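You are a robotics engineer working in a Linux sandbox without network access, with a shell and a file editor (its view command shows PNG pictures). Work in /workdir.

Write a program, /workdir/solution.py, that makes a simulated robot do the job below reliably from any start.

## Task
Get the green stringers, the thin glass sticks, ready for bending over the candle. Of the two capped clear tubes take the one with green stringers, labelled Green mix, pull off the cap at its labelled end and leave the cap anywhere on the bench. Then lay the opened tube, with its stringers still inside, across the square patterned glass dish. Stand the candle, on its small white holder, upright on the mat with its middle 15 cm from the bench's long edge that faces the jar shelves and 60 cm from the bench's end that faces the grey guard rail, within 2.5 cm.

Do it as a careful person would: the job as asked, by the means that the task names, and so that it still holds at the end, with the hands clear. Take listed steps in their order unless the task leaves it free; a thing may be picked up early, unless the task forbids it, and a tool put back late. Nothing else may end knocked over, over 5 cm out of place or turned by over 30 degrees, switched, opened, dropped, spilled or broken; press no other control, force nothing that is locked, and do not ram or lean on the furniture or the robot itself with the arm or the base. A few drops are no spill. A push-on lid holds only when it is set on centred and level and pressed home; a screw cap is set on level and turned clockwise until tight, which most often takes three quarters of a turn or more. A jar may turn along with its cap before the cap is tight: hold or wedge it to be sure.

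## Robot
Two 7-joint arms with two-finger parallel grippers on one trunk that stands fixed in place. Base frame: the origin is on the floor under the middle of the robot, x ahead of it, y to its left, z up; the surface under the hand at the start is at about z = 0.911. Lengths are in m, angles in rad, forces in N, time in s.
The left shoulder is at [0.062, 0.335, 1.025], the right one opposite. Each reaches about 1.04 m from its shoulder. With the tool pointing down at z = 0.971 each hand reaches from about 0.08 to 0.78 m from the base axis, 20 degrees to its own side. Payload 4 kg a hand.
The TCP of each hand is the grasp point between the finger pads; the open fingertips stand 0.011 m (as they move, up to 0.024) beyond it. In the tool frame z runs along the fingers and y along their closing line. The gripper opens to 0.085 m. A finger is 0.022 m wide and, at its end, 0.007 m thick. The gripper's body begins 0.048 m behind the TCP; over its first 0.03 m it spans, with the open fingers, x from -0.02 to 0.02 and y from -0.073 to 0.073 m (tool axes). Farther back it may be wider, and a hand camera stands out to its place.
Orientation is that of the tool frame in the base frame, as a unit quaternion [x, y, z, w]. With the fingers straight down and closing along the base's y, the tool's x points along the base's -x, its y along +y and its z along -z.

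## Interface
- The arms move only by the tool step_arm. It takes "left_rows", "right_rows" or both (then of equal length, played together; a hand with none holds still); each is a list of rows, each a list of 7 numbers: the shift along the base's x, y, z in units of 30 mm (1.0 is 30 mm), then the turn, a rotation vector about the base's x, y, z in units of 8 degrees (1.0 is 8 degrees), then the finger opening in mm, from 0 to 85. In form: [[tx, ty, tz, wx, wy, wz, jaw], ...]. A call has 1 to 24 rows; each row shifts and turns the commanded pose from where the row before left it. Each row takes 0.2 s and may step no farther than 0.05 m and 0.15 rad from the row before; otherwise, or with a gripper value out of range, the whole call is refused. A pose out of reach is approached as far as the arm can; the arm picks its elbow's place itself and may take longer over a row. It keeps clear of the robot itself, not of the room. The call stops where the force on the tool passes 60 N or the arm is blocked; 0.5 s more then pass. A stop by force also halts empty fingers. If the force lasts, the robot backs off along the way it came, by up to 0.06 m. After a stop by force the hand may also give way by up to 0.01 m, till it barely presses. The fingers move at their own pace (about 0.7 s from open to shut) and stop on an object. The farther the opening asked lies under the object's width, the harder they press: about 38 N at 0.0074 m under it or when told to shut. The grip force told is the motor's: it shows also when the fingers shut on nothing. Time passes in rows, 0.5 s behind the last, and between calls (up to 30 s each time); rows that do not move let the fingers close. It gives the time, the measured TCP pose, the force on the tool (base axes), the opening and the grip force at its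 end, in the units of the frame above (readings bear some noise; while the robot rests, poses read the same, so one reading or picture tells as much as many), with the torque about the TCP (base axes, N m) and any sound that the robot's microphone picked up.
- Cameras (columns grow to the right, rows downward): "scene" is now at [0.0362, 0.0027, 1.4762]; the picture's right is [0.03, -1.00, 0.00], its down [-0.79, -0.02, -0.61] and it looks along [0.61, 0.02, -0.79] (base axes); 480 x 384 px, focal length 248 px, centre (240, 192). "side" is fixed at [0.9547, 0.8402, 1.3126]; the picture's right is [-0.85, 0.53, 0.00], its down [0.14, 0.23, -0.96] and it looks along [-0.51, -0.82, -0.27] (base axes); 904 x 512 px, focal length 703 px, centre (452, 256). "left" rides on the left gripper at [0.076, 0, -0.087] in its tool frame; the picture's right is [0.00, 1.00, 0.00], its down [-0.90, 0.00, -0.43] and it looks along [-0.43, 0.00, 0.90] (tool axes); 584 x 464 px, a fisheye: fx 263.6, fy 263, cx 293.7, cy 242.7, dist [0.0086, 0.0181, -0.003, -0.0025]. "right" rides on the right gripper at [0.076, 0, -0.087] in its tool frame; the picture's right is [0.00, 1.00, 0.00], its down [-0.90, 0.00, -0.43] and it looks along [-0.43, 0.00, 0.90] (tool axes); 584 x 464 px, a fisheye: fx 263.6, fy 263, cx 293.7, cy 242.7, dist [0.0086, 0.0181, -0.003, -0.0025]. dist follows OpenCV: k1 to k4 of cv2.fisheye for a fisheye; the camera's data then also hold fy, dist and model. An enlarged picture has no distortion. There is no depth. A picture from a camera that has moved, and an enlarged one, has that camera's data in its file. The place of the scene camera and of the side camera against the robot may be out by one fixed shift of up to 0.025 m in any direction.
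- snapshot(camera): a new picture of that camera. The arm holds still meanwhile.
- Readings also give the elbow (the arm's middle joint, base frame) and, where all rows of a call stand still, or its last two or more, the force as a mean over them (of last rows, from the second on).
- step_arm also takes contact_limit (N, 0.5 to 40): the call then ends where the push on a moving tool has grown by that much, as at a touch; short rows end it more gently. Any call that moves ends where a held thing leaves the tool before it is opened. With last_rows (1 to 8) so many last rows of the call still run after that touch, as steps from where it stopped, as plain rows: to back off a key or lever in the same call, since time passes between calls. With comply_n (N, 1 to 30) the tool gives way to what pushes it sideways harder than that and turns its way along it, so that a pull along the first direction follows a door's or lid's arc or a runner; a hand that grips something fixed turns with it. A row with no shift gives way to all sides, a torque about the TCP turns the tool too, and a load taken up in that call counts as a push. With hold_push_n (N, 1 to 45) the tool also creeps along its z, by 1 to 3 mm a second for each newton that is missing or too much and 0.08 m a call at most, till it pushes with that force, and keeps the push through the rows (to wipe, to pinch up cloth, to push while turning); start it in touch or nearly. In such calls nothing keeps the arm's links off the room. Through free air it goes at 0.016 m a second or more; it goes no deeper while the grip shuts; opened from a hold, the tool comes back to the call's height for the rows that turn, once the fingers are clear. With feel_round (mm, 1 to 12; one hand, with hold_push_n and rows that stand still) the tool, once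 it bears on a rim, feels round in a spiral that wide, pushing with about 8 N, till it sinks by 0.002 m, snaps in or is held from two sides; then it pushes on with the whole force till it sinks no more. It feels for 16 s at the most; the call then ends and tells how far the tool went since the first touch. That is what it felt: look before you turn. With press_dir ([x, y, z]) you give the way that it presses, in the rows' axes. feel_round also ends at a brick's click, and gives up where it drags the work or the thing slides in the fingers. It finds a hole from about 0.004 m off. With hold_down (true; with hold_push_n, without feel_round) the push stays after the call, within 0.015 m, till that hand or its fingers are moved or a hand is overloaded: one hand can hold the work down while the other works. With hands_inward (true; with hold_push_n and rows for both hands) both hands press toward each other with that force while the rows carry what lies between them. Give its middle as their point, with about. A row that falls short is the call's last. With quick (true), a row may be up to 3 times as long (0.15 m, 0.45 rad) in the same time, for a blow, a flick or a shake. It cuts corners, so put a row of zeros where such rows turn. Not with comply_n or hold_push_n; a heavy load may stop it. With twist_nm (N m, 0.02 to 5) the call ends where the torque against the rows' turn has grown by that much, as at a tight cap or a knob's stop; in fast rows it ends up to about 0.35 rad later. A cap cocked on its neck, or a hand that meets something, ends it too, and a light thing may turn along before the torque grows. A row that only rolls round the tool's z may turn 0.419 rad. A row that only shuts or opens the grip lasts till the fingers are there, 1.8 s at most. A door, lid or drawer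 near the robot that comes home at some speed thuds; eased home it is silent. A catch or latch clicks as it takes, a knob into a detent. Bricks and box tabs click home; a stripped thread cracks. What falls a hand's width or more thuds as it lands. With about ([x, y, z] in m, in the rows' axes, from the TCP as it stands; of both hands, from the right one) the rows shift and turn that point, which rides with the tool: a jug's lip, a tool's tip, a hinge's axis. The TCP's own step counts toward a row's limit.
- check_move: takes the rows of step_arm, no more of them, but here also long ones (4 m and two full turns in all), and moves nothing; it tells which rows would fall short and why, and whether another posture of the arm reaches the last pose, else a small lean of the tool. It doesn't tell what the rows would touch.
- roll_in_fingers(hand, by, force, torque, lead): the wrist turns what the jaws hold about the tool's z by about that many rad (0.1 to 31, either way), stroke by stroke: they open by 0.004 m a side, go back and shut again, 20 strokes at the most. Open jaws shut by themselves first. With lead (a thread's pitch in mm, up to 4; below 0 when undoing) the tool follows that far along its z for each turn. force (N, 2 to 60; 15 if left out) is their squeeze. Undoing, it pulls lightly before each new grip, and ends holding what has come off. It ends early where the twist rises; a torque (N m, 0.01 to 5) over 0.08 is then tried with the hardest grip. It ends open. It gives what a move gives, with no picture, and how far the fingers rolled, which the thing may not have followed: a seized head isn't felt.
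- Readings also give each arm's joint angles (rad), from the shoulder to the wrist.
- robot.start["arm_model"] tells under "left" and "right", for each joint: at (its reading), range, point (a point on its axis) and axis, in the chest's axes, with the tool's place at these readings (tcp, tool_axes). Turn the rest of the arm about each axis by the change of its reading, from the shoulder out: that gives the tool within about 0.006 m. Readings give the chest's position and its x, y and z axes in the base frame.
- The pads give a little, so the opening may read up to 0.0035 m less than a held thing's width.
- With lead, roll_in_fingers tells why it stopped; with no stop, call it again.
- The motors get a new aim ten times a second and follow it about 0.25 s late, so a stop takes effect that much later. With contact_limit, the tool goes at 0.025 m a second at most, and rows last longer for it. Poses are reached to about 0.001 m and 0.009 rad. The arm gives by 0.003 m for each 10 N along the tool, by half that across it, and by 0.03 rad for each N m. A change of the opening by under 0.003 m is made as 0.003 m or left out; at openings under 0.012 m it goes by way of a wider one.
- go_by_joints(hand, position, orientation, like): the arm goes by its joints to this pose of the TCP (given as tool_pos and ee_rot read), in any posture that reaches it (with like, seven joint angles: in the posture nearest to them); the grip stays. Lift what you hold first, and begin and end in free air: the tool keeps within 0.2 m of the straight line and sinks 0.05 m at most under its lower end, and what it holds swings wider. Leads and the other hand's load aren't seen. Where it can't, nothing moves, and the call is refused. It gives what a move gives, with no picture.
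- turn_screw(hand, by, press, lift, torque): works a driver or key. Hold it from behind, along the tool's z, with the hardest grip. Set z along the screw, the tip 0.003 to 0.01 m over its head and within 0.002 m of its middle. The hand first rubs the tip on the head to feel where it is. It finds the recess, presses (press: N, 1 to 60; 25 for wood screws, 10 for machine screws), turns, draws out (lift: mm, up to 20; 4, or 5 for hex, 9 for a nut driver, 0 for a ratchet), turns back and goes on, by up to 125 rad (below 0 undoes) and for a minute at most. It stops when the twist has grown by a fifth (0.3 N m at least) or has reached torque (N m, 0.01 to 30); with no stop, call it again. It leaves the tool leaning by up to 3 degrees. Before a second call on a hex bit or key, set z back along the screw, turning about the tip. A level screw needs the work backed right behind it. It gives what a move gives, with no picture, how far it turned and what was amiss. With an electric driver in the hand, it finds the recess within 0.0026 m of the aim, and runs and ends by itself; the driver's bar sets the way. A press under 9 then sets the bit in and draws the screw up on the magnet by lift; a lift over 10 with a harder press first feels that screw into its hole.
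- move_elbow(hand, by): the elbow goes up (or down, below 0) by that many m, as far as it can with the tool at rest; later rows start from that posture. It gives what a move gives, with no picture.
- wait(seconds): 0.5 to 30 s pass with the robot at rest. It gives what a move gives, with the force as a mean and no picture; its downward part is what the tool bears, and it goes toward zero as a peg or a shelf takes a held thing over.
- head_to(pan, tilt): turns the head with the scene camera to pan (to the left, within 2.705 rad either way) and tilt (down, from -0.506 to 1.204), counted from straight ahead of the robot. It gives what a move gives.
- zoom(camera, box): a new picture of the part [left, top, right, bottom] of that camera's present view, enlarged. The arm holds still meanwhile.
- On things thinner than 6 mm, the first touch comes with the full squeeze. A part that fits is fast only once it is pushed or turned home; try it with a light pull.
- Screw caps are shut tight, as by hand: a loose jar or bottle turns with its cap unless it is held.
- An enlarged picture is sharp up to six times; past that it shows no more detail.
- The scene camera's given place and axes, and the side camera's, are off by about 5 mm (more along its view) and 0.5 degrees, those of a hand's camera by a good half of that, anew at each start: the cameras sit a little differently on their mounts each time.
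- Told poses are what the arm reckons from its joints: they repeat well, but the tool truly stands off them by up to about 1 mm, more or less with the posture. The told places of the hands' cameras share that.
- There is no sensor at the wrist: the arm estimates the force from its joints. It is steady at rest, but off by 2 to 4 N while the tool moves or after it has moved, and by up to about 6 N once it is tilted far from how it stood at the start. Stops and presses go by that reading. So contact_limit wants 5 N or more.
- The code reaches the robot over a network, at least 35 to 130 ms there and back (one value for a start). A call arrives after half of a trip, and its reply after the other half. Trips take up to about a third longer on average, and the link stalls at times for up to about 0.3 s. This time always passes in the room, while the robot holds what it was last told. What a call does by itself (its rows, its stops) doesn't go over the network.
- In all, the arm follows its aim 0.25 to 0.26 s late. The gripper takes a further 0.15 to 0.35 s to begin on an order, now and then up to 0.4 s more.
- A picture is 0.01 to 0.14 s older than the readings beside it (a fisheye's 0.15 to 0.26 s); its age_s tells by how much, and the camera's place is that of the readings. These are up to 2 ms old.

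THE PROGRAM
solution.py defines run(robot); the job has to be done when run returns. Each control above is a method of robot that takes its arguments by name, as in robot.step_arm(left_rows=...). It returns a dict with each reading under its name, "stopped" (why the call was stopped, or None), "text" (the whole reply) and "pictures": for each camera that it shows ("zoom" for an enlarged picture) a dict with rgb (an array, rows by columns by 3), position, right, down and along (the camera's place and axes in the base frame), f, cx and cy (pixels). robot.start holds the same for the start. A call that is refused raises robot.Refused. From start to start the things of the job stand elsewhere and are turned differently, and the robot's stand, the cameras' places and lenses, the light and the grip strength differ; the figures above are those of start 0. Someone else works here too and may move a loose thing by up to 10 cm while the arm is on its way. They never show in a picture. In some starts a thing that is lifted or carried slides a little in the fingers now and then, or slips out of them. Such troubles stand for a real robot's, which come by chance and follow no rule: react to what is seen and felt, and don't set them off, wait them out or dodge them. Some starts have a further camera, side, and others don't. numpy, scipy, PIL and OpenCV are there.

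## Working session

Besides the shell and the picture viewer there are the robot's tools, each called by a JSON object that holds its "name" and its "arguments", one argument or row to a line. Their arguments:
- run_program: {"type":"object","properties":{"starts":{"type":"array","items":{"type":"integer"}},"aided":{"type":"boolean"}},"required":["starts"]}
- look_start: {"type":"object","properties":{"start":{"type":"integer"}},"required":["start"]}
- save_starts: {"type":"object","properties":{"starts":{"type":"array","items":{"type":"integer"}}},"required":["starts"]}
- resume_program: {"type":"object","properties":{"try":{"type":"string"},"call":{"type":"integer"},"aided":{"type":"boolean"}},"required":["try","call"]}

Start 0 reads:
clock: 0.0
left_tool_pos: [0.3543, 0.1271, 1.1606]
left_ee_rot: [0.0, 1.0, 0.0, 0.0]
left_wrist_force: [0.0, 0.0, 0.0]
left_moment: [0.0, 0.0, 0.0]
left_grip_width: 0.0851
left_finger_force: 0.1
left_joint angles: [0.293, 0.122, -0.363, 1.37, 0.044, 1.658, 2.492]
left_elbow: [0.109, 0.321, 1.443]
right_tool_pos: [0.3206, -0.1963, 1.2091]
right_ee_rot: [-0.001, 1.0, 0.0, 0.0]
right_wrist_force: [0.0, 0.0, 0.0]
right_moment: [0.0, 0.0, 0.0]
right_grip_width: 0.0851
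right_finger_force: 0.0
right_joint angles: [1.014, -0.051, 0.508, 1.381, 0.024, 1.806, 2.642]
right_elbow: [0.0549, -0.349, 1.445]
chest position: [-0.0001, -0.0, 1.025]
chest axes: [[1.0, 0.0, 0.0], [0.0, 1.0, 0.0], [0.0, 0.0, 1.0]]
head pan, tilt: [0.03, 0.913]
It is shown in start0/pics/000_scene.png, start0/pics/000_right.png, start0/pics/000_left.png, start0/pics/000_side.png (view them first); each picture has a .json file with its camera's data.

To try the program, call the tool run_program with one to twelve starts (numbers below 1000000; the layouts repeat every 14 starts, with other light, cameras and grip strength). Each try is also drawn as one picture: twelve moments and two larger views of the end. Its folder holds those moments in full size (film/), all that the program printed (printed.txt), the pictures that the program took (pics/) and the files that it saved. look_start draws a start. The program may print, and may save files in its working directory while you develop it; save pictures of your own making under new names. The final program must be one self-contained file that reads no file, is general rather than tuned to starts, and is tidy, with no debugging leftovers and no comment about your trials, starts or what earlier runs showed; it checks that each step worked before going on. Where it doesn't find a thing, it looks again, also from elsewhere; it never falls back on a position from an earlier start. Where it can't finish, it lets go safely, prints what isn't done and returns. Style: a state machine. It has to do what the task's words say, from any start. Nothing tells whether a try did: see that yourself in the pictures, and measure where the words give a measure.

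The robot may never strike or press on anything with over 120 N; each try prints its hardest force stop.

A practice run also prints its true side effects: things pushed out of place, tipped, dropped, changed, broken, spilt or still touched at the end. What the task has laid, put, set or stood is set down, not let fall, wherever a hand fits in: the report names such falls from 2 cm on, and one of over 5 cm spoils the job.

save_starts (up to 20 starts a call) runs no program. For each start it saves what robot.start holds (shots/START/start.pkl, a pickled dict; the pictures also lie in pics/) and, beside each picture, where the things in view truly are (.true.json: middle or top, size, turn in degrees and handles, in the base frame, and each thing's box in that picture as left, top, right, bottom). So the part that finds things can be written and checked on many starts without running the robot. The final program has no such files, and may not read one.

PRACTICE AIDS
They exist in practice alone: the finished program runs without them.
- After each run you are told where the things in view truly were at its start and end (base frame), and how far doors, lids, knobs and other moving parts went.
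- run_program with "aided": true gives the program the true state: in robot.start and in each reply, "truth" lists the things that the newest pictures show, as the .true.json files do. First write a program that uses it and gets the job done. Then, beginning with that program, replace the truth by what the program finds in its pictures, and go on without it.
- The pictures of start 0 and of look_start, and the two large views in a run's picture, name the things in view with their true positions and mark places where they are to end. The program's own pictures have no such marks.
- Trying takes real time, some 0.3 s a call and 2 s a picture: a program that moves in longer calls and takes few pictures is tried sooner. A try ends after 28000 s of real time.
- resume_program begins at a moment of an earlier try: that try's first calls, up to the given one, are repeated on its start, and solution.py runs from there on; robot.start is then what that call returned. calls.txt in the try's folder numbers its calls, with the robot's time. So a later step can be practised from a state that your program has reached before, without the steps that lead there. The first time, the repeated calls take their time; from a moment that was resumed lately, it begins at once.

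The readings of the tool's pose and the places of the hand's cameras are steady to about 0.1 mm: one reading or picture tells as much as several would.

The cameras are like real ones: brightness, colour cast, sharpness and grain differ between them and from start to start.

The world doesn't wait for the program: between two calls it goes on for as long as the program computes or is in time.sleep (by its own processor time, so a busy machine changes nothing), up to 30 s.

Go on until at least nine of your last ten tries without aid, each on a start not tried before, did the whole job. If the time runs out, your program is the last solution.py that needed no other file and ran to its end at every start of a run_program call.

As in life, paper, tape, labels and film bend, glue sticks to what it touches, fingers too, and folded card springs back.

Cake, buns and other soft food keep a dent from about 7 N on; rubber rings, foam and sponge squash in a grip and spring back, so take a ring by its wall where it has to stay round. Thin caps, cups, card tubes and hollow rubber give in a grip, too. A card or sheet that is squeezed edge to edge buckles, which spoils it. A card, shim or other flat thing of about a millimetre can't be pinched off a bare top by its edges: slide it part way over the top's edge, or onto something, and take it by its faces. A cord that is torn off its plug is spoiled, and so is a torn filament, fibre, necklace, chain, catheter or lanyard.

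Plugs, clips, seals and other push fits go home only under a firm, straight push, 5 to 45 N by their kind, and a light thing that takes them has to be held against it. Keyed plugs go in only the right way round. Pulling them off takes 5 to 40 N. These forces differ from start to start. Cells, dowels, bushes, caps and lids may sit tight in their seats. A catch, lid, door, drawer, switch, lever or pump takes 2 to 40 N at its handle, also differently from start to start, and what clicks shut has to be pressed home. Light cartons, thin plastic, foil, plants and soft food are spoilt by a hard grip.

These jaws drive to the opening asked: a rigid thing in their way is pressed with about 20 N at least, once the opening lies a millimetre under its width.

```bash
cd /workdir; ls -laR . | head -60; cat start0/pics/*.json; nproc; free -g; python3 -V; pip list 2>/dev/null
```

```text
.:
total 16
drwxr-xr-x  4 agent agent 4096 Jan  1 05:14 .
drwxr-xr-x 22 root  root  4096 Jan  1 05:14 ..
drwxr-xr-x  2 agent agent 4096 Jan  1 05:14 pics
drwxr-xr-x  3 agent agent 4096 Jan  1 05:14 start0

./pics:
total 8
drwxr-xr-x 2 agent agent 4096 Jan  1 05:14 .
drwxr-xr-x 4 agent agent 4096 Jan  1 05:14 ..

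./start0:
total 12
drwxr-xr-x 3 agent agent 4096 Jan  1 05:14 .
drwxr-xr-x 4 agent agent 4096 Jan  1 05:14 ..
drwxr-xr-x 2 agent agent 4096 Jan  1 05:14 pics

./start0/pics:
total 1752
drwxr-xr-x 2 agent agent   4096 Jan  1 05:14 .
drwxr-xr-x 3 agent agent   4096 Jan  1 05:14 ..
-rw-r--r-- 1 agent agent    273 Jan  1  1970 000_left.json
-rw-r--r-- 1 agent agent 432399 Jan  1  1970 000_left.png
-rw-r--r-- 1 agent agent    272 Jan  1  1970 000_right.json
-rw-r--r-- 1 agent agent 359316 Jan  1  1970 000_right.png
-rw-r--r-- 1 agent agent    197 Jan  1  1970 000_scene.json
-rw-r--r-- 1 agent agent 272266 Jan  1  1970 000_scene.png
-rw-r--r-- 1 agent agent    197 Jan  1  1970 000_side.json
-rw-r--r-- 1 agent agent 697073 Jan  1  1970 000_side.png
{"position": [0.2781, 0.1276, 1.2483], "right": [0.0005, 1.0, -0.0002], "down": [0.9022, -0.0004, 0.4313], "along": [0.4313, -0.0004, -0.9022], "f": 263.6, "cx": 293.7, "cy": 242.7, "fy": 263.0, "dist": [0.0086, 0.0181, -0.003, -0.0025], "model": "fisheye", "age_s": 0.159}{"position": [0.2455, -0.1957, 1.2957], "right": [-0.0005, 1.0, 0.0005], "down": [0.9021, 0.0002, 0.4315], "along": [0.4315, 0.0006, -0.9021], "f": 263.6, "cx": 293.7, "cy": 242.7, "fy": 263.0, "dist": [0.0086, 0.0181, -0.003, -0.0025], "model": "fisheye", "age_s": 0.222}{"position": [0.0362, 0.0027, 1.4762], "right": [0.0289, -0.9996, 0.0], "down": [-0.7913, -0.0229, -0.611], "along": [0.6107, 0.0176, -0.7917], "f": 248.4, "cx": 240.0, "cy": 192.0, "age_s": 0.041}{"position": [0.9547, 0.8402, 1.3126], "right": [-0.8503, 0.5263, 0.0], "down": [0.1407, 0.2274, -0.9636], "along": [-0.5071, -0.8194, -0.2674], "f": 703.4, "cx": 452.0, "cy": 256.0, "age_s": 0.08}2
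               total        used        free      shared  buff/cache   available
Mem:               3           0           3           0           0           3
Swap:              0           0           0
Python 3.13.15
```

View /workdir/start0/pics/000_scene.png

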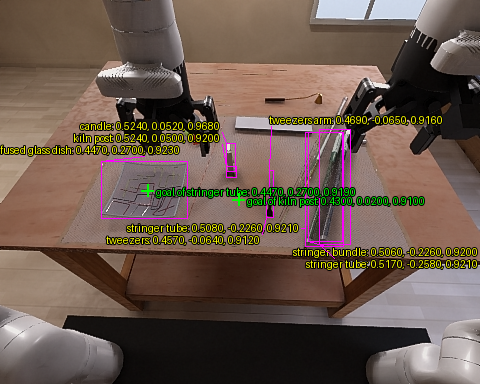

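View /workdir/start0/pics/000_side.png

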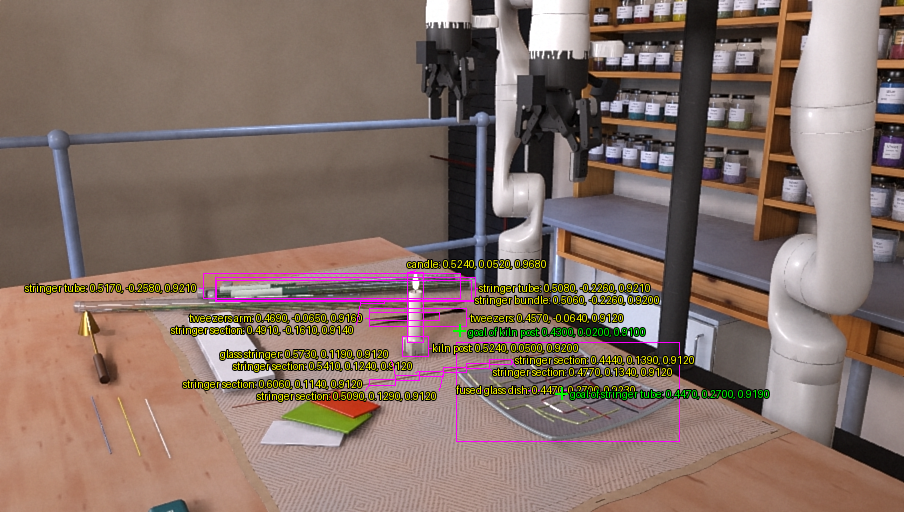

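View /workdir/start0/pics/000_left.png

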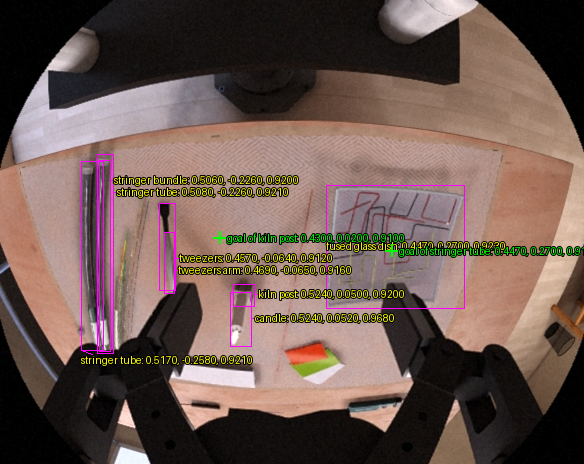

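View /workdir/start0/pics/000_right.png

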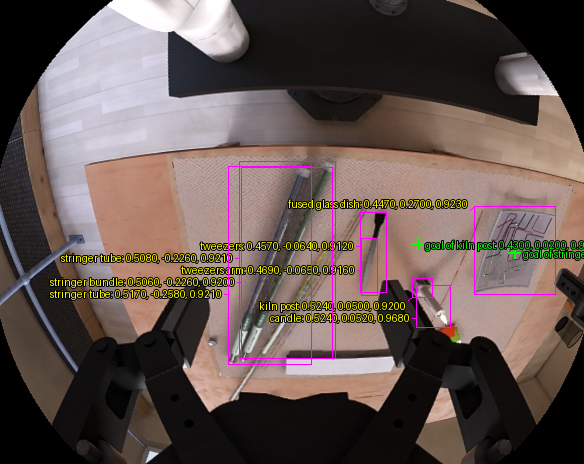

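{"name": "save_starts", "arguments": {
  "starts": [0,1,2,3,4,5,6,7,8,9,10,11,12,13]
}}

```text
shots/0: start.pkl, pics/000_scene.true.json, pics/000_right.true.json, pics/000_left.true.json, pics/000_side.true.json
shots/1: start.pkl, pics/000_scene.true.json, pics/000_right.true.json, pics/000_left.true.json, pics/000_side.true.json
shots/2: start.pkl, pics/000_scene.true.json, pics/000_right.true.json, pics/000_left.true.json, pics/000_side.true.json
shots/3: start.pkl, pics/000_scene.true.json, pics/000_right.true.json, pics/000_left.true.json, pics/000_side.true.json
shots/4: start.pkl, pics/000_scene.true.json, pics/000_right.true.json, pics/000_left.true.json, pics/000_side.true.json
shots/5: start.pkl, pics/000_scene.true.json, pics/000_right.true.json, pics/000_left.true.json, pics/000_side.true.json
shots/6: start.pkl, pics/000_scene.true.json, pics/000_right.true.json, pics/000_left.true.json, pics/000_side.true.json
shots/7: start.pkl, pics/000_scene.true.json, pics/000_right.true.json, pics/000_left.true.json, pics/000_side.true.json
shots/8: start.pkl, pics/000_scene.true.json, pics/000_right.true.json, pics/000_left.true.json, pics/000_side.true.json
shots/9: start.pkl, pics/000_scene.true.json, pics/000_right.true.json, pics/000_left.true.json, pics/000_side.true.json
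shots/10: start.pkl, pics/000_scene.true.json, pics/000_right.true.json, pics/000_left.true.json, pics/000_side.true.json
shots/11: start.pkl, pics/000_scene.true.json, pics/000_right.true.json, pics/000_left.true.json, pics/000_side.true.json
shots/12: start.pkl, pics/000_scene.true.json, pics/000_right.true.json, pics/000_left.true.json, pics/000_side.true.json
shots/13: start.pkl, pics/000_scene.true.json, pics/000_right.true.json, pics/000_left.true.json, pics/000_side.true.json
```

```bash
cd /workdir; ls shots/0 shots/0/pics shots/1/pics; cat shots/0/pics/000_scene.true.json; echo; cat shots/0/pics/000_side.true.json; python3 -c "
import pickle
s=pickle.load(open('shots/0/start.pkl','rb'))
for k,v in s.items():
    if k=='pictures':
        for c,p in v.items(): print(c,{a:(b.shape if a=='rgb' else b) for a,b in p.items()})
    else: print(k,':',v)
"
```

```text
shots/0:
pics
start.pkl

shots/0/pics:
000_left.json
000_left.png
000_left.true.json
000_right.json
000_right.png
000_right.true.json
000_scene.json
000_scene.png
000_scene.true.json
000_side.json
000_side.png
000_side.true.json

shots/1/pics:
000_left.json
000_left.png
000_left.true.json
000_right.json
000_right.png
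000_right.true.json
000_scene.json
000_scene.png
000_scene.true.json
000_side.json
000_side.png
000_side.true.json
{"time_s": 0.0, "things": [{"name": "stringer tube", "centre": [0.508, -0.226, 0.921], "size": [0.02, 0.02, 0.447], "yaw": 69.0, "tilt": 90, "foot_top_z": [0.911, 0.93], "box": [305, 132, 343, 246]}, {"name": "fused glass dish", "centre": [0.447, 0.27, 0.923], "size": [0.179, 0.181, 0.025], "yaw": -1.0, "tilt": 0, "foot_top_z": [0.911, 0.936], "box": [101, 161, 187, 218]}, {"name": "kiln post", "centre": [0.524, 0.05, 0.92], "size": [0.028, 0.028, 0.019], "yaw": 87.0, "tilt": 0, "foot_top_z": [0.911, 0.93], "box": [226, 166, 236, 177]}, {"name": "mesh mat", "top": [0.55, 0.01, 0.911], "size": [0.84, 0.48], "yaw": 90.0}, {"name": "stringer section", "centre": [0.444, 0.139, 0.912], "moves": "turns", "axis": [0.0, 0.0, 1.0], "pivot": [0.46, 0.137, 0.912], "now": -0.0, "shut_open": [0.0, 135.0]}, {"name": "candle", "centre": [0.524, 0.052, 0.968], "size": [0.021, 0.017, 0.076], "yaw": 90.0, "tilt": 0, "foot_top_z": [0.93, 1.006], "box": [226, 143, 235, 171]}, {"name": "stringer section", "centre": [0.477, 0.134, 0.912], "moves": "turns", "axis": [0.0, 0.0, 1.0], "pivot": [0.493, 0.131, 0.912], "now": -0.0, "shut_open": [0.0, 135.0]}, {"name": "stringer section", "centre": [0.509, 0.129, 0.912], "moves": "turns", "axis": [0.0, 0.0, 1.0], "pivot": [0.525, 0.126, 0.912], "now": -0.0, "shut_open": [0.0, 135.0]}, {"name": "stringer section", "centre": [0.541, 0.124, 0.912], "moves": "turns", "axis": [0.0, 0.0, 1.0], "pivot": [0.557, 0.121, 0.912], "now": -0.0, "shut_open": [0.0, 135.0]}, {"name": "tweezers", "centre": [0.457, -0.064, 0.912], "size": [0.159, 0.018, 0.002], "yaw": -6.0, "tilt": 0, "foot_top_z": [0.911, 0.913], "box": [266, 202, 273, 217]}, {"name": "tweezers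 arm", "centre": [0.469, -0.065, 0.916], "moves": "turns", "axis": [0.1, 0.99, 0.0], "pivot": [0.423, -0.061, 0.913], "now": -0.0, "shut_open": [0.0, 4.0], "box": [269, 170, 273, 202]}, {"name": "glass stringer", "centre": [0.573, 0.119, 0.912], "size": [0.034, 0.002, 0.002], "yaw": -9.0, "tilt": 0, "foot_top_z": [0.911, 0.912]}, {"name": "stringer section", "centre": [0.491, -0.161, 0.914], "moves": "turns", "axis": [-0.02, -0.03, 1.0], "pivot": [0.508, -0.17, 0.914], "now": 0.0, "shut_open": [0.0, 135.0]}, {"name": "stringer bundle", "centre": [0.506, -0.226, 0.92], "size": [0.012, 0.012, 0.43], "yaw": 69.0, "tilt": 90, "foot_top_z": [0.914, 0.926], "box": [308, 132, 342, 241]}, {"name": "stringer tube", "centre": [0.517, -0.258, 0.921], "size": [0.02, 0.02, 0.447], "yaw": 70.0, "tilt": 90, "foot_top_z": [0.911, 0.93], "box": [319, 129, 350, 244]}, {"name": "stringer section", "centre": [0.606, 0.114, 0.912], "moves": "turns", "axis": [0.0, 0.0, 1.0], "pivot": [0.59, 0.116, 0.912], "now": -0.0, "shut_open": [0.0, 135.0]}]}
{"time_s": 0.0, "things": [{"name": "stringer tube", "centre": [0.508, -0.226, 0.921], "size": [0.02, 0.02, 0.447], "yaw": 69.0, "tilt": 90, "foot_top_z": [0.911, 0.93], "box": [215, 277, 475, 301]}, {"name": "fused glass dish", "centre": [0.447, 0.27, 0.923], "size": [0.179, 0.181, 0.025], "yaw": -1.0, "tilt": 0, "foot_top_z": [0.911, 0.936], "box": [456, 342, 679, 441]}, {"name": "kiln post", "centre": [0.524, 0.05, 0.92], "size": [0.028, 0.028, 0.019], "yaw": 87.0, "tilt": 0, "foot_top_z": [0.911, 0.93], "box": [402, 336, 428, 356]}, {"name": "mesh mat", "top": [0.55, 0.01, 0.911], "size": [0.84, 0.48], "yaw": 90.0}, {"name": "stringer section", "centre": [0.444, 0.139, 0.912], "moves": "turns", "axis": [0.0, 0.0, 1.0], "pivot": [0.46, 0.137, 0.912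], "now": -0.0, "shut_open": [0.0, 135.0], "box": [489, 359, 511, 364]}, {"name": "candle", "centre": [0.524, 0.052, 0.968], "size": [0.021, 0.017, 0.076], "yaw": 90.0, "tilt": 0, "foot_top_z": [0.93, 1.006], "box": [407, 272, 423, 342]}, {"name": "stringer section", "centre": [0.477, 0.134, 0.912], "moves": "turns", "axis": [0.0, 0.0, 1.0], "pivot": [0.493, 0.131, 0.912], "now": -0.0, "shut_open": [0.0, 135.0], "box": [466, 363, 489, 368]}, {"name": "stringer section", "centre": [0.509, 0.129, 0.912], "moves": "turns", "axis": [0.0, 0.0, 1.0], "pivot": [0.525, 0.126, 0.912], "now": -0.0, "shut_open": [0.0, 135.0], "box": [443, 367, 466, 372]}, {"name": "stringer section", "centre": [0.541, 0.124, 0.912], "moves": "turns", "axis": [0.0, 0.0, 1.0], "pivot": [0.557, 0.121, 0.912], "now": -0.0, "shut_open": [0.0, 135.0], "box": [419, 371, 443, 376]}, {"name": "tweezers", "centre": [0.457, -0.064, 0.912], "size": [0.159, 0.018, 0.002], "yaw": -6.0, "tilt": 0, "foot_top_z": [0.911, 0.913], "box": [369, 308, 466, 326]}, {"name": "tweezers arm", "centre": [0.469, -0.065, 0.916], "moves": "turns", "axis": [0.1, 0.99, 0.0], "pivot": [0.423, -0.061, 0.913], "now": -0.0, "shut_open": [0.0, 4.0], "box": [369, 312, 439, 320]}, {"name": "glass stringer", "centre": [0.573, 0.119, 0.912], "size": [0.034, 0.002, 0.002], "yaw": -9.0, "tilt": 0, "foot_top_z": [0.911, 0.912], "box": [395, 375, 419, 380]}, {"name": "stringer section", "centre": [0.491, -0.161, 0.914], "moves": "turns", "axis": [-0.02, -0.03, 1.0], "pivot": [0.508, -0.17, 0.914], "now": 0.0, "shut_open": [0.0, 135.0], "box": [360, 301, 384, 303]}, {"name": "stringer bundle", "centre": [0.506, -0.226, 0.92], "size": [0.012, 0.012, 0.43], "yaw": 69.0, "tilt": 90, "foot_top_z": [0.914, 0.926], "box": [216, 280, 471, 300]}, {"name":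 "stringer tube", "centre": [0.517, -0.258, 0.921], "size": [0.02, 0.02, 0.447], "yaw": 70.0, "tilt": 90, "foot_top_z": [0.911, 0.93], "box": [203, 273, 460, 298]}, {"name": "stringer section", "centre": [0.606, 0.114, 0.912], "moves": "turns", "axis": [0.0, 0.0, 1.0], "pivot": [0.59, 0.116, 0.912], "now": -0.0, "shut_open": [0.0, 135.0], "box": [369, 379, 395, 385]}]}stopped : None
text : clock: 0.0
left_tool_pos: [0.3543, 0.1271, 1.1606]
left_ee_rot: [0.0, 1.0, 0.0, 0.0]
left_wrist_force: [0.0, 0.0, 0.0]
left_moment: [0.0, 0.0, 0.0]
left_grip_width: 0.0851
left_finger_force: 0.1
left_joint angles: [0.293, 0.122, -0.363, 1.37, 0.044, 1.658, 2.492]
left_elbow: [0.109, 0.321, 1.443]
right_tool_pos: [0.3206, -0.1963, 1.2091]
right_ee_rot: [-0.001, 1.0, 0.0, 0.0]
right_wrist_force: [0.0, 0.0, 0.0]
right_moment: [0.0, 0.0, 0.0]
right_grip_width: 0.0851
right_finger_force: 0.0
right_joint angles: [1.014, -0.051, 0.508, 1.381, 0.024, 1.806, 2.642]
right_elbow: [0.0549, -0.349, 1.445]
chest position: [-0.0001, -0.0, 1.025]
chest axes: [[1.0, 0.0, 0.0], [0.0, 1.0, 0.0], [0.0, 0.0, 1.0]]
head pan, tilt: [0.03, 0.913]
clock : 0.0
left_tool_pos : [0.3543, 0.1271, 1.1606]
left_ee_rot : [0.0, 1.0, 0.0, 0.0]
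left_wrist_force : [0.0, 0.0, 0.0]
left_moment : [0.0, 0.0, 0.0]
left_grip_width : 0.0851
left_finger_force : 0.1
left_joint angles : [0.293, 0.122, -0.363, 1.37, 0.044, 1.658, 2.492]
left_elbow : [0.109, 0.321, 1.443]
right_tool_pos : [0.3206, -0.1963, 1.2091]
right_ee_rot : [-0.001, 1.0, 0.0, 0.0]
right_wrist_force : [0.0, 0.0, 0.0]
right_moment : [0.0, 0.0, 0.0]
right_grip_width : 0.0851
right_finger_force : 0.0
right_joint angles : [1.014, -0.051, 0.508, 1.381, 0.024, 1.806, 2.642]
right_elbow : [0.0549, -0.349, 1.445]
chest position : [-0.0001, -0.0, 1.025]
chest axes : [[1.0, 0.0, 0.0], [0.0, 1.0, 0.0], [0.0, 0.0, 1.0]]
head pan, tilt : [0.03, 0.913]
scene {'position': array([0.0362, 0.0027, 1.4762]), 'right': array([ 0.0289, -0.9996,  0.    ]), 'down': array([-0.7913, -0.0229, -0.611 ]), 'along': array([ 0.6107,  0.0176, -0.7917]), 'f': 248.4, 'cx': 240.0, 'cy': 192.0, 'age_s': 0.041, 'rgb': (384, 480, 3)}
right {'position': array([ 0.2455, -0.1957,  1.2957]), 'right': array([-5.e-04,  1.e+00,  5.e-04]), 'down': array([9.021e-01, 2.000e-04, 4.315e-01]), 'along': array([ 4.315e-01,  6.000e-04, -9.021e-01]), 'f': 263.6, 'cx': 293.7, 'cy': 242.7, 'fy': 263.0, 'dist': array([ 0.0086,  0.0181, -0.003 , -0.0025]), 'model': 'fisheye', 'age_s': 0.222, 'rgb': (464, 584, 3)}
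left {'position': array([0.2781, 0.1276, 1.2483]), 'right': array([ 5.e-04,  1.e+00, -2.e-04]), 'down': array([ 9.022e-01, -4.000e-04,  4.313e-01]), 'along': array([ 4.313e-01, -4.000e-04, -9.022e-01]), 'f': 263.6, 'cx': 293.7, 'cy': 242.7, 'fy': 263.0, 'dist': array([ 0.0086,  0.0181, -0.003 , -0.0025]), 'model': 'fisheye', 'age_s': 0.159, 'rgb': (464, 584, 3)}
side {'position': array([0.9547, 0.8402, 1.3126]), 'right': array([-0.8503,  0.5263,  0.    ]), 'down': array([ 0.1407,  0.2274, -0.9636]), 'along': array([-0.5071, -0.8194, -0.2674]), 'f': 703.4, 'cx': 452.0, 'cy': 256.0, 'age_s': 0.08, 'rgb': (512, 904, 3)}
arm_model : {'left': {'at': [0.29252, 0.12252, -0.36216, 1.36939, 0.04363, 1.65754, 2.4932], 'range': [[-3.05433, 3.05433], [-2.19911, 2.19911], [-3.05433, 3.05433], [0.03491, 2.53073], [-3.05433, 3.05433], [-2.04204, 2.04204], [-3.05433, 3.05433]], 'point': [[0.06, 0.33, -0.1284], [0.0616, 0.3351, 0.0], [0.088, 0.3338, 0.2088], [0.1087, 0.3214, 0.4179], [0.2704, 0.1909, 0.4362], [0.3544, 0.127, 0.4454], [0.3543, 0.1269, 0.2779]], 'axis': [[0.0, 0.0, -1.0], [0.2883, 0.9575, 0.0], [0.1169, -0.0352, 0.9925], [0.6064, 0.794, -0.0433], [0.794, -0.6017, 0.0866], [0.6039, 0.797, 0.0001], [0.0, 0.0001, -1.0]], 'slides': [False, False, False, False, False, False, False], 'tcp': [0.3543, 0.1269, 0.1359], 'tool_axes': [[-1.0, 0.0, 0.0], [0.0, 1.0, 0.0001], [0.0, 0.0001, -1.0]]}, 'right': {'at': [1.01369, -0.05149, 0.50737, 1.38021, 0.02513, 1.80572, 2.64156], 'range': [[-3.05433, 3.05433], [-2.19911, 2.19911], [-3.05433, 3.05433], [0.03491, 2.53073], [-3.05433, 3.05433], [-2.04204, 2.04204], [-3.05433, 3.05433]], 'point': [[0.06, -0.33, -0.1284], [0.0646, -0.3328, 0.0], [0.0643, -0.3454, 0.2101], [0.0554, -0.349, 0.4204], [0.2301, -0.2461, 0.4691], [0.3204, -0.1965, 0.4938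], [0.3204, -0.1962, 0.3264]], 'axis': [[0.0, 0.0, 1.0], [-0.8487, 0.5288, 0.0], [0.0272, 0.0436, -0.9987], [-0.4853, 0.874, 0.025], [-0.853, -0.4669, -0.2332], [-0.4803, 0.8771, 0.0005], [-0.0003, -0.0007, 1.0]], 'slides': [False, False, False, False, False, False, False], 'tcp': [0.3204, -0.1961, 0.1843], 'tool_axes': [[-1.0, -0.001, -0.0003], [-0.001, 1.0, 0.0007], [0.0003, 0.0007, -1.0]]}}
```

```bash
cd /workdir; python3 -c "
import pickle,json,glob
for i in range(14):
    s=pickle.load(open(f'shots/{i}/start.pkl','rb'))
    print('==',i,list(s['pictures']),s['left_tool_pos'],s['right_tool_pos'],s['head pan, tilt'],s['chest position'], s['pictures']['scene']['f'], s['pictures']['scene']['rgb'].shape,s['pictures']['left']['f'])
    seen={}
    for f in glob.glob(f'shots/{i}/pics/*.true.json'):
        for t in json.load(open(f))['things']:
            if 'section' in t['name']: continue
            k=(t['name'],tuple(t.get('centre',t.get('top',[]))))
            seen[k]=t
    for k in sorted(seen):
        t=seen[k]; print('  ',k,t.get('size'),t.get('yaw'),t.get('tilt'))
"
python3 -c "
from PIL import Image
W=Image.new('RGB',(480*4,384*4))
for i in range(14):
    im=Image.open(f'shots/{i}/pics/000_scene.png'); W.paste(im.resize((480,384)),((i%4)*480,(i//4)*384))
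W.save('pics/all_scene.png')
"
```

```text
== 0 ['scene', 'right', 'left', 'side'] [0.3543, 0.1271, 1.1606] [0.3206, -0.1963, 1.2091] [0.03, 0.913] [-0.0001, -0.0, 1.025] 248.4 (384, 480, 3) 263.6
   ('candle', (0.524, 0.052, 0.968)) [0.021, 0.017, 0.076] 90.0 0
   ('fused glass dish', (0.447, 0.27, 0.923)) [0.179, 0.181, 0.025] -1.0 0
   ('glass stringer', (0.573, 0.119, 0.912)) [0.034, 0.002, 0.002] -9.0 0
   ('kiln post', (0.524, 0.05, 0.92)) [0.028, 0.028, 0.019] 87.0 0
   ('mesh mat', (0.55, 0.01, 0.911)) [0.84, 0.48] 90.0 None
   ('stringer bundle', (0.506, -0.226, 0.92)) [0.012, 0.012, 0.43] 69.0 90
   ('stringer tube', (0.508, -0.226, 0.921)) [0.02, 0.02, 0.447] 69.0 90
   ('stringer tube', (0.517, -0.258, 0.921)) [0.02, 0.02, 0.447] 70.0 90
   ('tweezers', (0.457, -0.064, 0.912)) [0.159, 0.018, 0.002] -6.0 0
   ('tweezers arm', (0.469, -0.065, 0.916)) None None None
== 1 ['scene', 'right', 'left', 'side'] [0.3497, 0.1385, 1.1915] [0.3912, -0.2423, 1.1609] [0.031, 0.976] [0.0001, 0.0002, 1.0251] 243.5 (384, 480, 3) 263.6
   ('candle', (0.524, 0.052, 0.968)) [0.021, 0.017, 0.076] 90.0 0
   ('fused glass dish', (0.477, 0.306, 0.923)) [0.179, 0.181, 0.025] -79.0 0
   ('kiln post', (0.524, 0.05, 0.92)) [0.028, 0.028, 0.019] 87.0 0
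   ('mesh mat', (0.55, 0.01, 0.911)) [0.84, 0.48] 90.0 None
   ('stringer bundle', (0.506, -0.225, 0.92)) [0.012, 0.012, 0.43] 69.0 90
   ('stringer bundle', (0.516, -0.257, 0.92)) [0.012, 0.012, 0.43] 70.0 90
   ('stringer tube', (0.508, -0.226, 0.921)) [0.02, 0.02, 0.447] 69.0 90
   ('stringer tube', (0.518, -0.258, 0.921)) [0.02, 0.02, 0.447] 70.0 90
   ('tube cap', (0.671, -0.372, 0.916)) [0.02, 0.02, 0.01] 90.0 0
   ('tweezers', (0.457, -0.064, 0.912)) [0.159, 0.018, 0.002] -6.0 0
   ('tweezers arm', (0.469, -0.065, 0.916)) None None None
== 2 ['scene', 'right', 'left', 'side'] [0.4565, 0.0612, 1.1611] [0.3697, -0.2732, 1.1614] [-0.052, 0.88] [-0.0001, -0.0001, 1.0248] 238.7 (384, 480, 3) 263.6
   ('candle', (0.474, 0.002, 0.968)) [0.021, 0.017, 0.076] 90.0 0
   ('fused glass dish', (0.424, 0.181, 0.923)) [0.179, 0.181, 0.025] -167.0 0
   ('kiln post', (0.474, 0.0, 0.92)) [0.028, 0.028, 0.019] 87.0 0
   ('mesh mat', (0.5, -0.04, 0.911)) [0.84, 0.48] 90.0 None
   ('stringer bundle', (0.456, -0.275, 0.92)) [0.012, 0.012, 0.43] 69.0 90
   ('stringer bundle', (0.466, -0.308, 0.92)) [0.012, 0.012, 0.43] 70.0 90
   ('stringer tube', (0.458, -0.276, 0.921)) [0.02, 0.02, 0.447] 69.0 90
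   ('stringer tube', (0.468, -0.308, 0.921)) [0.02, 0.02, 0.447] 70.0 90
== 3 ['scene', 'right', 'left', 'side'] [0.3606, 0.1077, 1.1615] [0.4, -0.227, 1.1605] [0.005, 0.843] [-0.0, -0.0, 1.0249] 222.9 (384, 480, 3) 263.6
   ('candle', (0.474, 0.052, 0.968)) [0.021, 0.017, 0.076] 90.0 0
   ('fused glass dish', (0.372, 0.274, 0.923)) [0.179, 0.181, 0.025] -17.0 0
   ('kiln post', (0.474, 0.05, 0.92)) [0.028, 0.028, 0.019] 87.0 0
   ('mesh mat', (0.5, 0.01, 0.911)) [0.84, 0.48] 90.0 None
   ('stringer bundle', (0.456, -0.226, 0.92)) [0.012, 0.012, 0.43] 69.0 90
   ('stringer bundle', (0.466, -0.258, 0.92)) [0.012, 0.012, 0.43] 70.0 90
   ('stringer tube', (0.458, -0.226, 0.921)) [0.02, 0.02, 0.447] 69.0 90
   ('stringer tube', (0.467, -0.258, 0.921)) [0.02, 0.02, 0.447] 70.0 90
== 4 ['scene', 'right', 'left', 'side'] [0.3508, 0.1357, 1.1601] [0.3498, -0.1382, 1.1604] [0.005, 0.78] [0.0, 0.0001, 1.0248] 246.4 (384, 480, 3) 263.6
   ('candle', (0.524, 0.052, 0.968)) [0.021, 0.017, 0.076] 90.0 0
   ('fused glass dish', (0.423, 0.284, 0.923)) [0.179, 0.181, 0.025] -90.0 0
   ('glass tile', (0.671, 0.151, 0.915)) [0.072, 0.043, 0.003] 110.0 5
   ('kiln post', (0.524, 0.05, 0.92)) [0.028, 0.028, 0.019] 87.0 0
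   ('mesh mat', (0.55, 0.01, 0.911)) [0.84, 0.48] 90.0 None
   ('stringer bundle', (0.506, -0.225, 0.92)) [0.012, 0.012, 0.43] 69.0 90
   ('stringer bundle', (0.516, -0.257, 0.92)) [0.012, 0.012, 0.43] 70.0 90
   ('stringer tube', (0.508, -0.226, 0.921)) [0.02, 0.02, 0.447] 69.0 90
   ('stringer tube', (0.518, -0.258, 0.921)) [0.02, 0.02, 0.447] 70.0 90
   ('thick glass stringer', (0.61, -0.221, 0.915)) [0.041, 0.002, 0.002] 154.0 0
   ('tweezers', (0.457, -0.064, 0.912)) [0.159, 0.018, 0.002] -6.0 0
   ('tweezers arm', (0.469, -0.065, 0.916)) None None None
== 5 ['scene', 'right', 'left', 'side'] [0.3477, 0.1439, 1.1609] [0.3907, -0.2425, 1.1613] [0.058, 0.876] [0.0001, -0.0, 1.0248] 190.0 (384, 480, 3) 263.6
   ('candle', (0.474, 0.052, 0.968)) [0.021, 0.017, 0.076] 90.0 0
   ('fused glass dish', (0.478, 0.27, 0.923)) [0.179, 0.181, 0.025] 1.0 0
   ('kiln post', (0.474, 0.05, 0.92)) [0.028, 0.028, 0.019] 87.0 0
   ('mesh mat', (0.5, 0.01, 0.911)) [0.84, 0.48] 90.0 None
   ('stringer bundle', (0.456, -0.225, 0.92)) [0.012, 0.012, 0.43] 69.0 90
   ('stringer bundle', (0.466, -0.258, 0.92)) [0.012, 0.012, 0.43] 70.0 90
   ('stringer tube', (0.458, -0.226, 0.921)) [0.02, 0.02, 0.447] 69.0 90
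   ('stringer tube', (0.468, -0.258, 0.921)) [0.02, 0.02, 0.447] 70.0 90
   ('tweezers', (0.407, -0.064, 0.912)) [0.159, 0.018, 0.002] -6.0 0
   ('tweezers arm', (0.419, -0.065, 0.916)) None None None
== 6 ['scene', 'right', 'left', 'side'] [0.3471, 0.1451, 1.2049] [0.3365, -0.1686, 1.1823] [0.021, 0.881] [0.0001, 0.0001, 1.025] 207.2 (384, 480, 3) 263.6
   ('candle', (0.474, 0.052, 0.968)) [0.021, 0.017, 0.076] 90.0 0
   ('fused glass dish', (0.437, 0.309, 0.923)) [0.179, 0.181, 0.025] 1.0 0
   ('glass stringer', (0.523, 0.119, 0.912)) [0.034, 0.002, 0.002] -9.0 0
   ('kiln post', (0.474, 0.05, 0.92)) [0.028, 0.028, 0.019] 87.0 0
   ('mesh mat', (0.5, 0.01, 0.911)) [0.84, 0.48] 90.0 None
   ('stringer bundle', (0.456, -0.225, 0.92)) [0.012, 0.012, 0.43] 69.0 90
   ('stringer bundle', (0.466, -0.258, 0.92)) [0.012, 0.012, 0.43] 70.0 90
   ('stringer tube', (0.458, -0.226, 0.921)) [0.02, 0.02, 0.447] 69.0 90
   ('stringer tube', (0.468, -0.258, 0.921)) [0.02, 0.02, 0.447] 70.0 90
   ('tweezers', (0.407, -0.064, 0.912)) [0.159, 0.018, 0.002] -6.0 0
   ('tweezers arm', (0.419, -0.065, 0.916)) None None None
== 7 ['scene', 'right', 'left', 'side'] [0.3966, 0.233, 1.1605] [0.3538, -0.1254, 1.188] [0.115, 1.051] [0.0001, -0.0, 1.0249] 225.7 (384, 480, 3) 263.6
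   ('candle', (0.474, 0.102, 0.968)) [0.021, 0.017, 0.076] 90.0 0
   ('fused glass dish', (0.443, 0.38, 0.923)) [0.179, 0.181, 0.025] 165.0 0
   ('kiln post', (0.474, 0.1, 0.92)) [0.028, 0.028, 0.019] 87.0 0
   ('mesh mat', (0.5, 0.06, 0.911)) [0.84, 0.48] 90.0 None
   ('stringer tube', (0.458, -0.176, 0.921)) [0.02, 0.02, 0.447] 69.0 90
== 8 ['scene', 'right', 'left', 'side'] [0.3664, 0.087, 1.1894] [0.3724, -0.2704, 1.1604] [-0.136, 0.951] [-0.0001, -0.0001, 1.0248] 196.1 (384, 480, 3) 263.6
   ('candle', (0.524, 0.002, 0.968)) [0.021, 0.017, 0.076] 90.0 0
   ('fused glass dish', (0.499, 0.271, 0.923)) [0.179, 0.181, 0.025] 82.0 0
   ('glass tile', (0.671, 0.101, 0.915)) [0.072, 0.043, 0.003] 110.0 5
   ('kiln post', (0.524, 0.0, 0.92)) [0.028, 0.028, 0.019] 87.0 0
   ('mesh mat', (0.55, -0.04, 0.911)) [0.84, 0.48] 90.0 None
   ('stringer bundle', (0.506, -0.275, 0.92)) [0.012, 0.012, 0.43] 69.0 90
   ('stringer bundle', (0.516, -0.307, 0.92)) [0.012, 0.012, 0.43] 70.0 90
   ('stringer tube', (0.508, -0.276, 0.921)) [0.02, 0.02, 0.447] 69.0 90
   ('stringer tube', (0.518, -0.308, 0.921)) [0.02, 0.02, 0.447] 70.0 90
   ('tube cap', (0.671, -0.422, 0.916)) [0.02, 0.02, 0.01] 90.0 0
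   ('tube cap', (0.713, -0.357, 0.921)) [0.02, 0.02, 0.01] 69.0 90
   ('tweezers', (0.457, -0.114, 0.912)) [0.159, 0.018, 0.002] -6.0 0
   ('tweezers arm', (0.469, -0.115, 0.916)) None None None
== 9 ['scene', 'right', 'left', 'side'] [0.4566, 0.0546, 1.1607] [0.3941, -0.237, 1.1608] [-0.119, 1.021] [0.0002, -0.0, 1.025] 185.3 (384, 480, 3) 263.6
   ('candle', (0.474, 0.002, 0.968)) [0.021, 0.017, 0.076] 90.0 0
   ('fused glass dish', (0.394, 0.222, 0.923)) [0.179, 0.181, 0.025] 141.0 0
   ('kiln post', (0.474, 0.0, 0.92)) [0.028, 0.028, 0.019] 87.0 0
   ('mesh mat', (0.5, -0.04, 0.911)) [0.84, 0.48] 90.0 None
   ('stringer bundle', (0.456, -0.276, 0.92)) [0.012, 0.012, 0.43] 69.0 90
   ('stringer tube', (0.458, -0.276, 0.921)) [0.02, 0.02, 0.447] 69.0 90
== 10 ['scene', 'right', 'left', 'side'] [0.3481, 0.1421, 1.1605] [0.4195, -0.1885, 1.1606] [-0.002, 0.846] [0.0, 0.0001, 1.0249] 238.9 (384, 480, 3) 263.6
   ('candle', (0.524, 0.052, 0.968)) [0.021, 0.017, 0.076] 90.0 0
   ('fused glass dish', (0.422, 0.205, 0.923)) [0.179, 0.181, 0.025] 44.0 0
   ('kiln post', (0.524, 0.05, 0.92)) [0.028, 0.028, 0.019] 87.0 0
   ('mesh mat', (0.55, 0.01, 0.911)) [0.84, 0.48] 90.0 None
   ('stringer bundle', (0.506, -0.225, 0.92)) [0.012, 0.012, 0.43] 69.0 90
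   ('stringer bundle', (0.516, -0.257, 0.92)) [0.012, 0.012, 0.43] 70.0 90
   ('stringer tube', (0.508, -0.226, 0.921)) [0.02, 0.02, 0.447] 69.0 90
   ('stringer tube', (0.518, -0.258, 0.921)) [0.02, 0.02, 0.447] 70.0 90
   ('stringer tube', (0.708, -0.269, 0.919)) [0.02, 0.02, 0.447] -116.0 90
   ('tube cap', (0.671, -0.372, 0.916)) [0.02, 0.02, 0.01] 90.0 0
   ('tube cap', (0.713, -0.307, 0.921)) [0.02, 0.02, 0.01] 69.0 90
   ('tweezers', (0.457, -0.064, 0.912)) [0.159, 0.018, 0.002] -6.0 0
   ('tweezers arm', (0.469, -0.065, 0.916)) None None None
== 11 ['scene', 'right', 'left', 'side'] [0.3462, 0.1476, 1.1607] [0.4089, -0.2103, 1.161] [0.082, 0.958] [-0.0002, 0.0001, 1.0248] 183.8 (384, 480, 3) 263.6
   ('candle', (0.474, 0.052, 0.968)) [0.021, 0.017, 0.076] 90.0 0
   ('fused glass dish', (0.402, 0.252, 0.923)) [0.179, 0.181, 0.025] -63.0 0
   ('kiln post', (0.474, 0.05, 0.92)) [0.028, 0.028, 0.019] 87.0 0
   ('mesh mat', (0.5, 0.01, 0.911)) [0.84, 0.48] 90.0 None
   ('stringer bundle', (0.456, -0.225, 0.92)) [0.012, 0.012, 0.43] 69.0 90
   ('stringer bundle', (0.466, -0.258, 0.92)) [0.012, 0.012, 0.43] 70.0 90
   ('stringer tube', (0.458, -0.226, 0.921)) [0.02, 0.02, 0.447] 69.0 90
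   ('stringer tube', (0.468, -0.258, 0.921)) [0.02, 0.02, 0.447] 70.0 90
== 12 ['scene', 'right', 'left', 'side'] [0.3725, 0.0543, 1.161] [0.3334, -0.1726, 1.2357] [-0.099, 0.796] [0.0001, -0.0001, 1.0247] 183.8 (384, 480, 3) 263.6
   ('candle', (0.474, 0.002, 0.968)) [0.021, 0.017, 0.076] 90.0 0
   ('fused glass dish', (0.377, 0.258, 0.923)) [0.179, 0.181, 0.025] -49.0 0
   ('glass stringer', (0.523, 0.069, 0.912)) [0.034, 0.002, 0.002] -9.0 0
   ('kiln post', (0.474, 0.0, 0.92)) [0.028, 0.028, 0.019] 87.0 0
   ('mesh mat', (0.5, -0.04, 0.911)) [0.84, 0.48] 90.0 None
   ('stringer tube', (0.458, -0.276, 0.921)) [0.02, 0.02, 0.447] 69.0 90
   ('tweezers', (0.407, -0.114, 0.912)) [0.159, 0.018, 0.002] -6.0 0
   ('tweezers arm', (0.419, -0.115, 0.916)) None None None
== 13 ['scene', 'right', 'left', 'side'] [0.35, 0.1378, 1.1606] [0.3972, -0.2321, 1.1609] [0.075, 1.103] [-0.0002, 0.0, 1.0249] 180.8 (384, 480, 3) 263.6
   ('candle', (0.474, 0.052, 0.968)) [0.021, 0.017, 0.076] 90.0 0
   ('fused glass dish', (0.36, 0.266, 0.923)) [0.179, 0.181, 0.025] 72.0 0
   ('kiln post', (0.474, 0.05, 0.92)) [0.028, 0.028, 0.019] 87.0 0
   ('mesh mat', (0.5, 0.01, 0.911)) [0.84, 0.48] 90.0 None
   ('stringer bundle', (0.456, -0.226, 0.92)) [0.012, 0.012, 0.43] 69.0 90
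   ('stringer bundle', (0.466, -0.258, 0.92)) [0.012, 0.012, 0.43] 70.0 90
   ('stringer tube', (0.458, -0.226, 0.921)) [0.02, 0.02, 0.447] 69.0 90
   ('stringer tube', (0.467, -0.258, 0.921)) [0.02, 0.02, 0.447] 70.0 90
```

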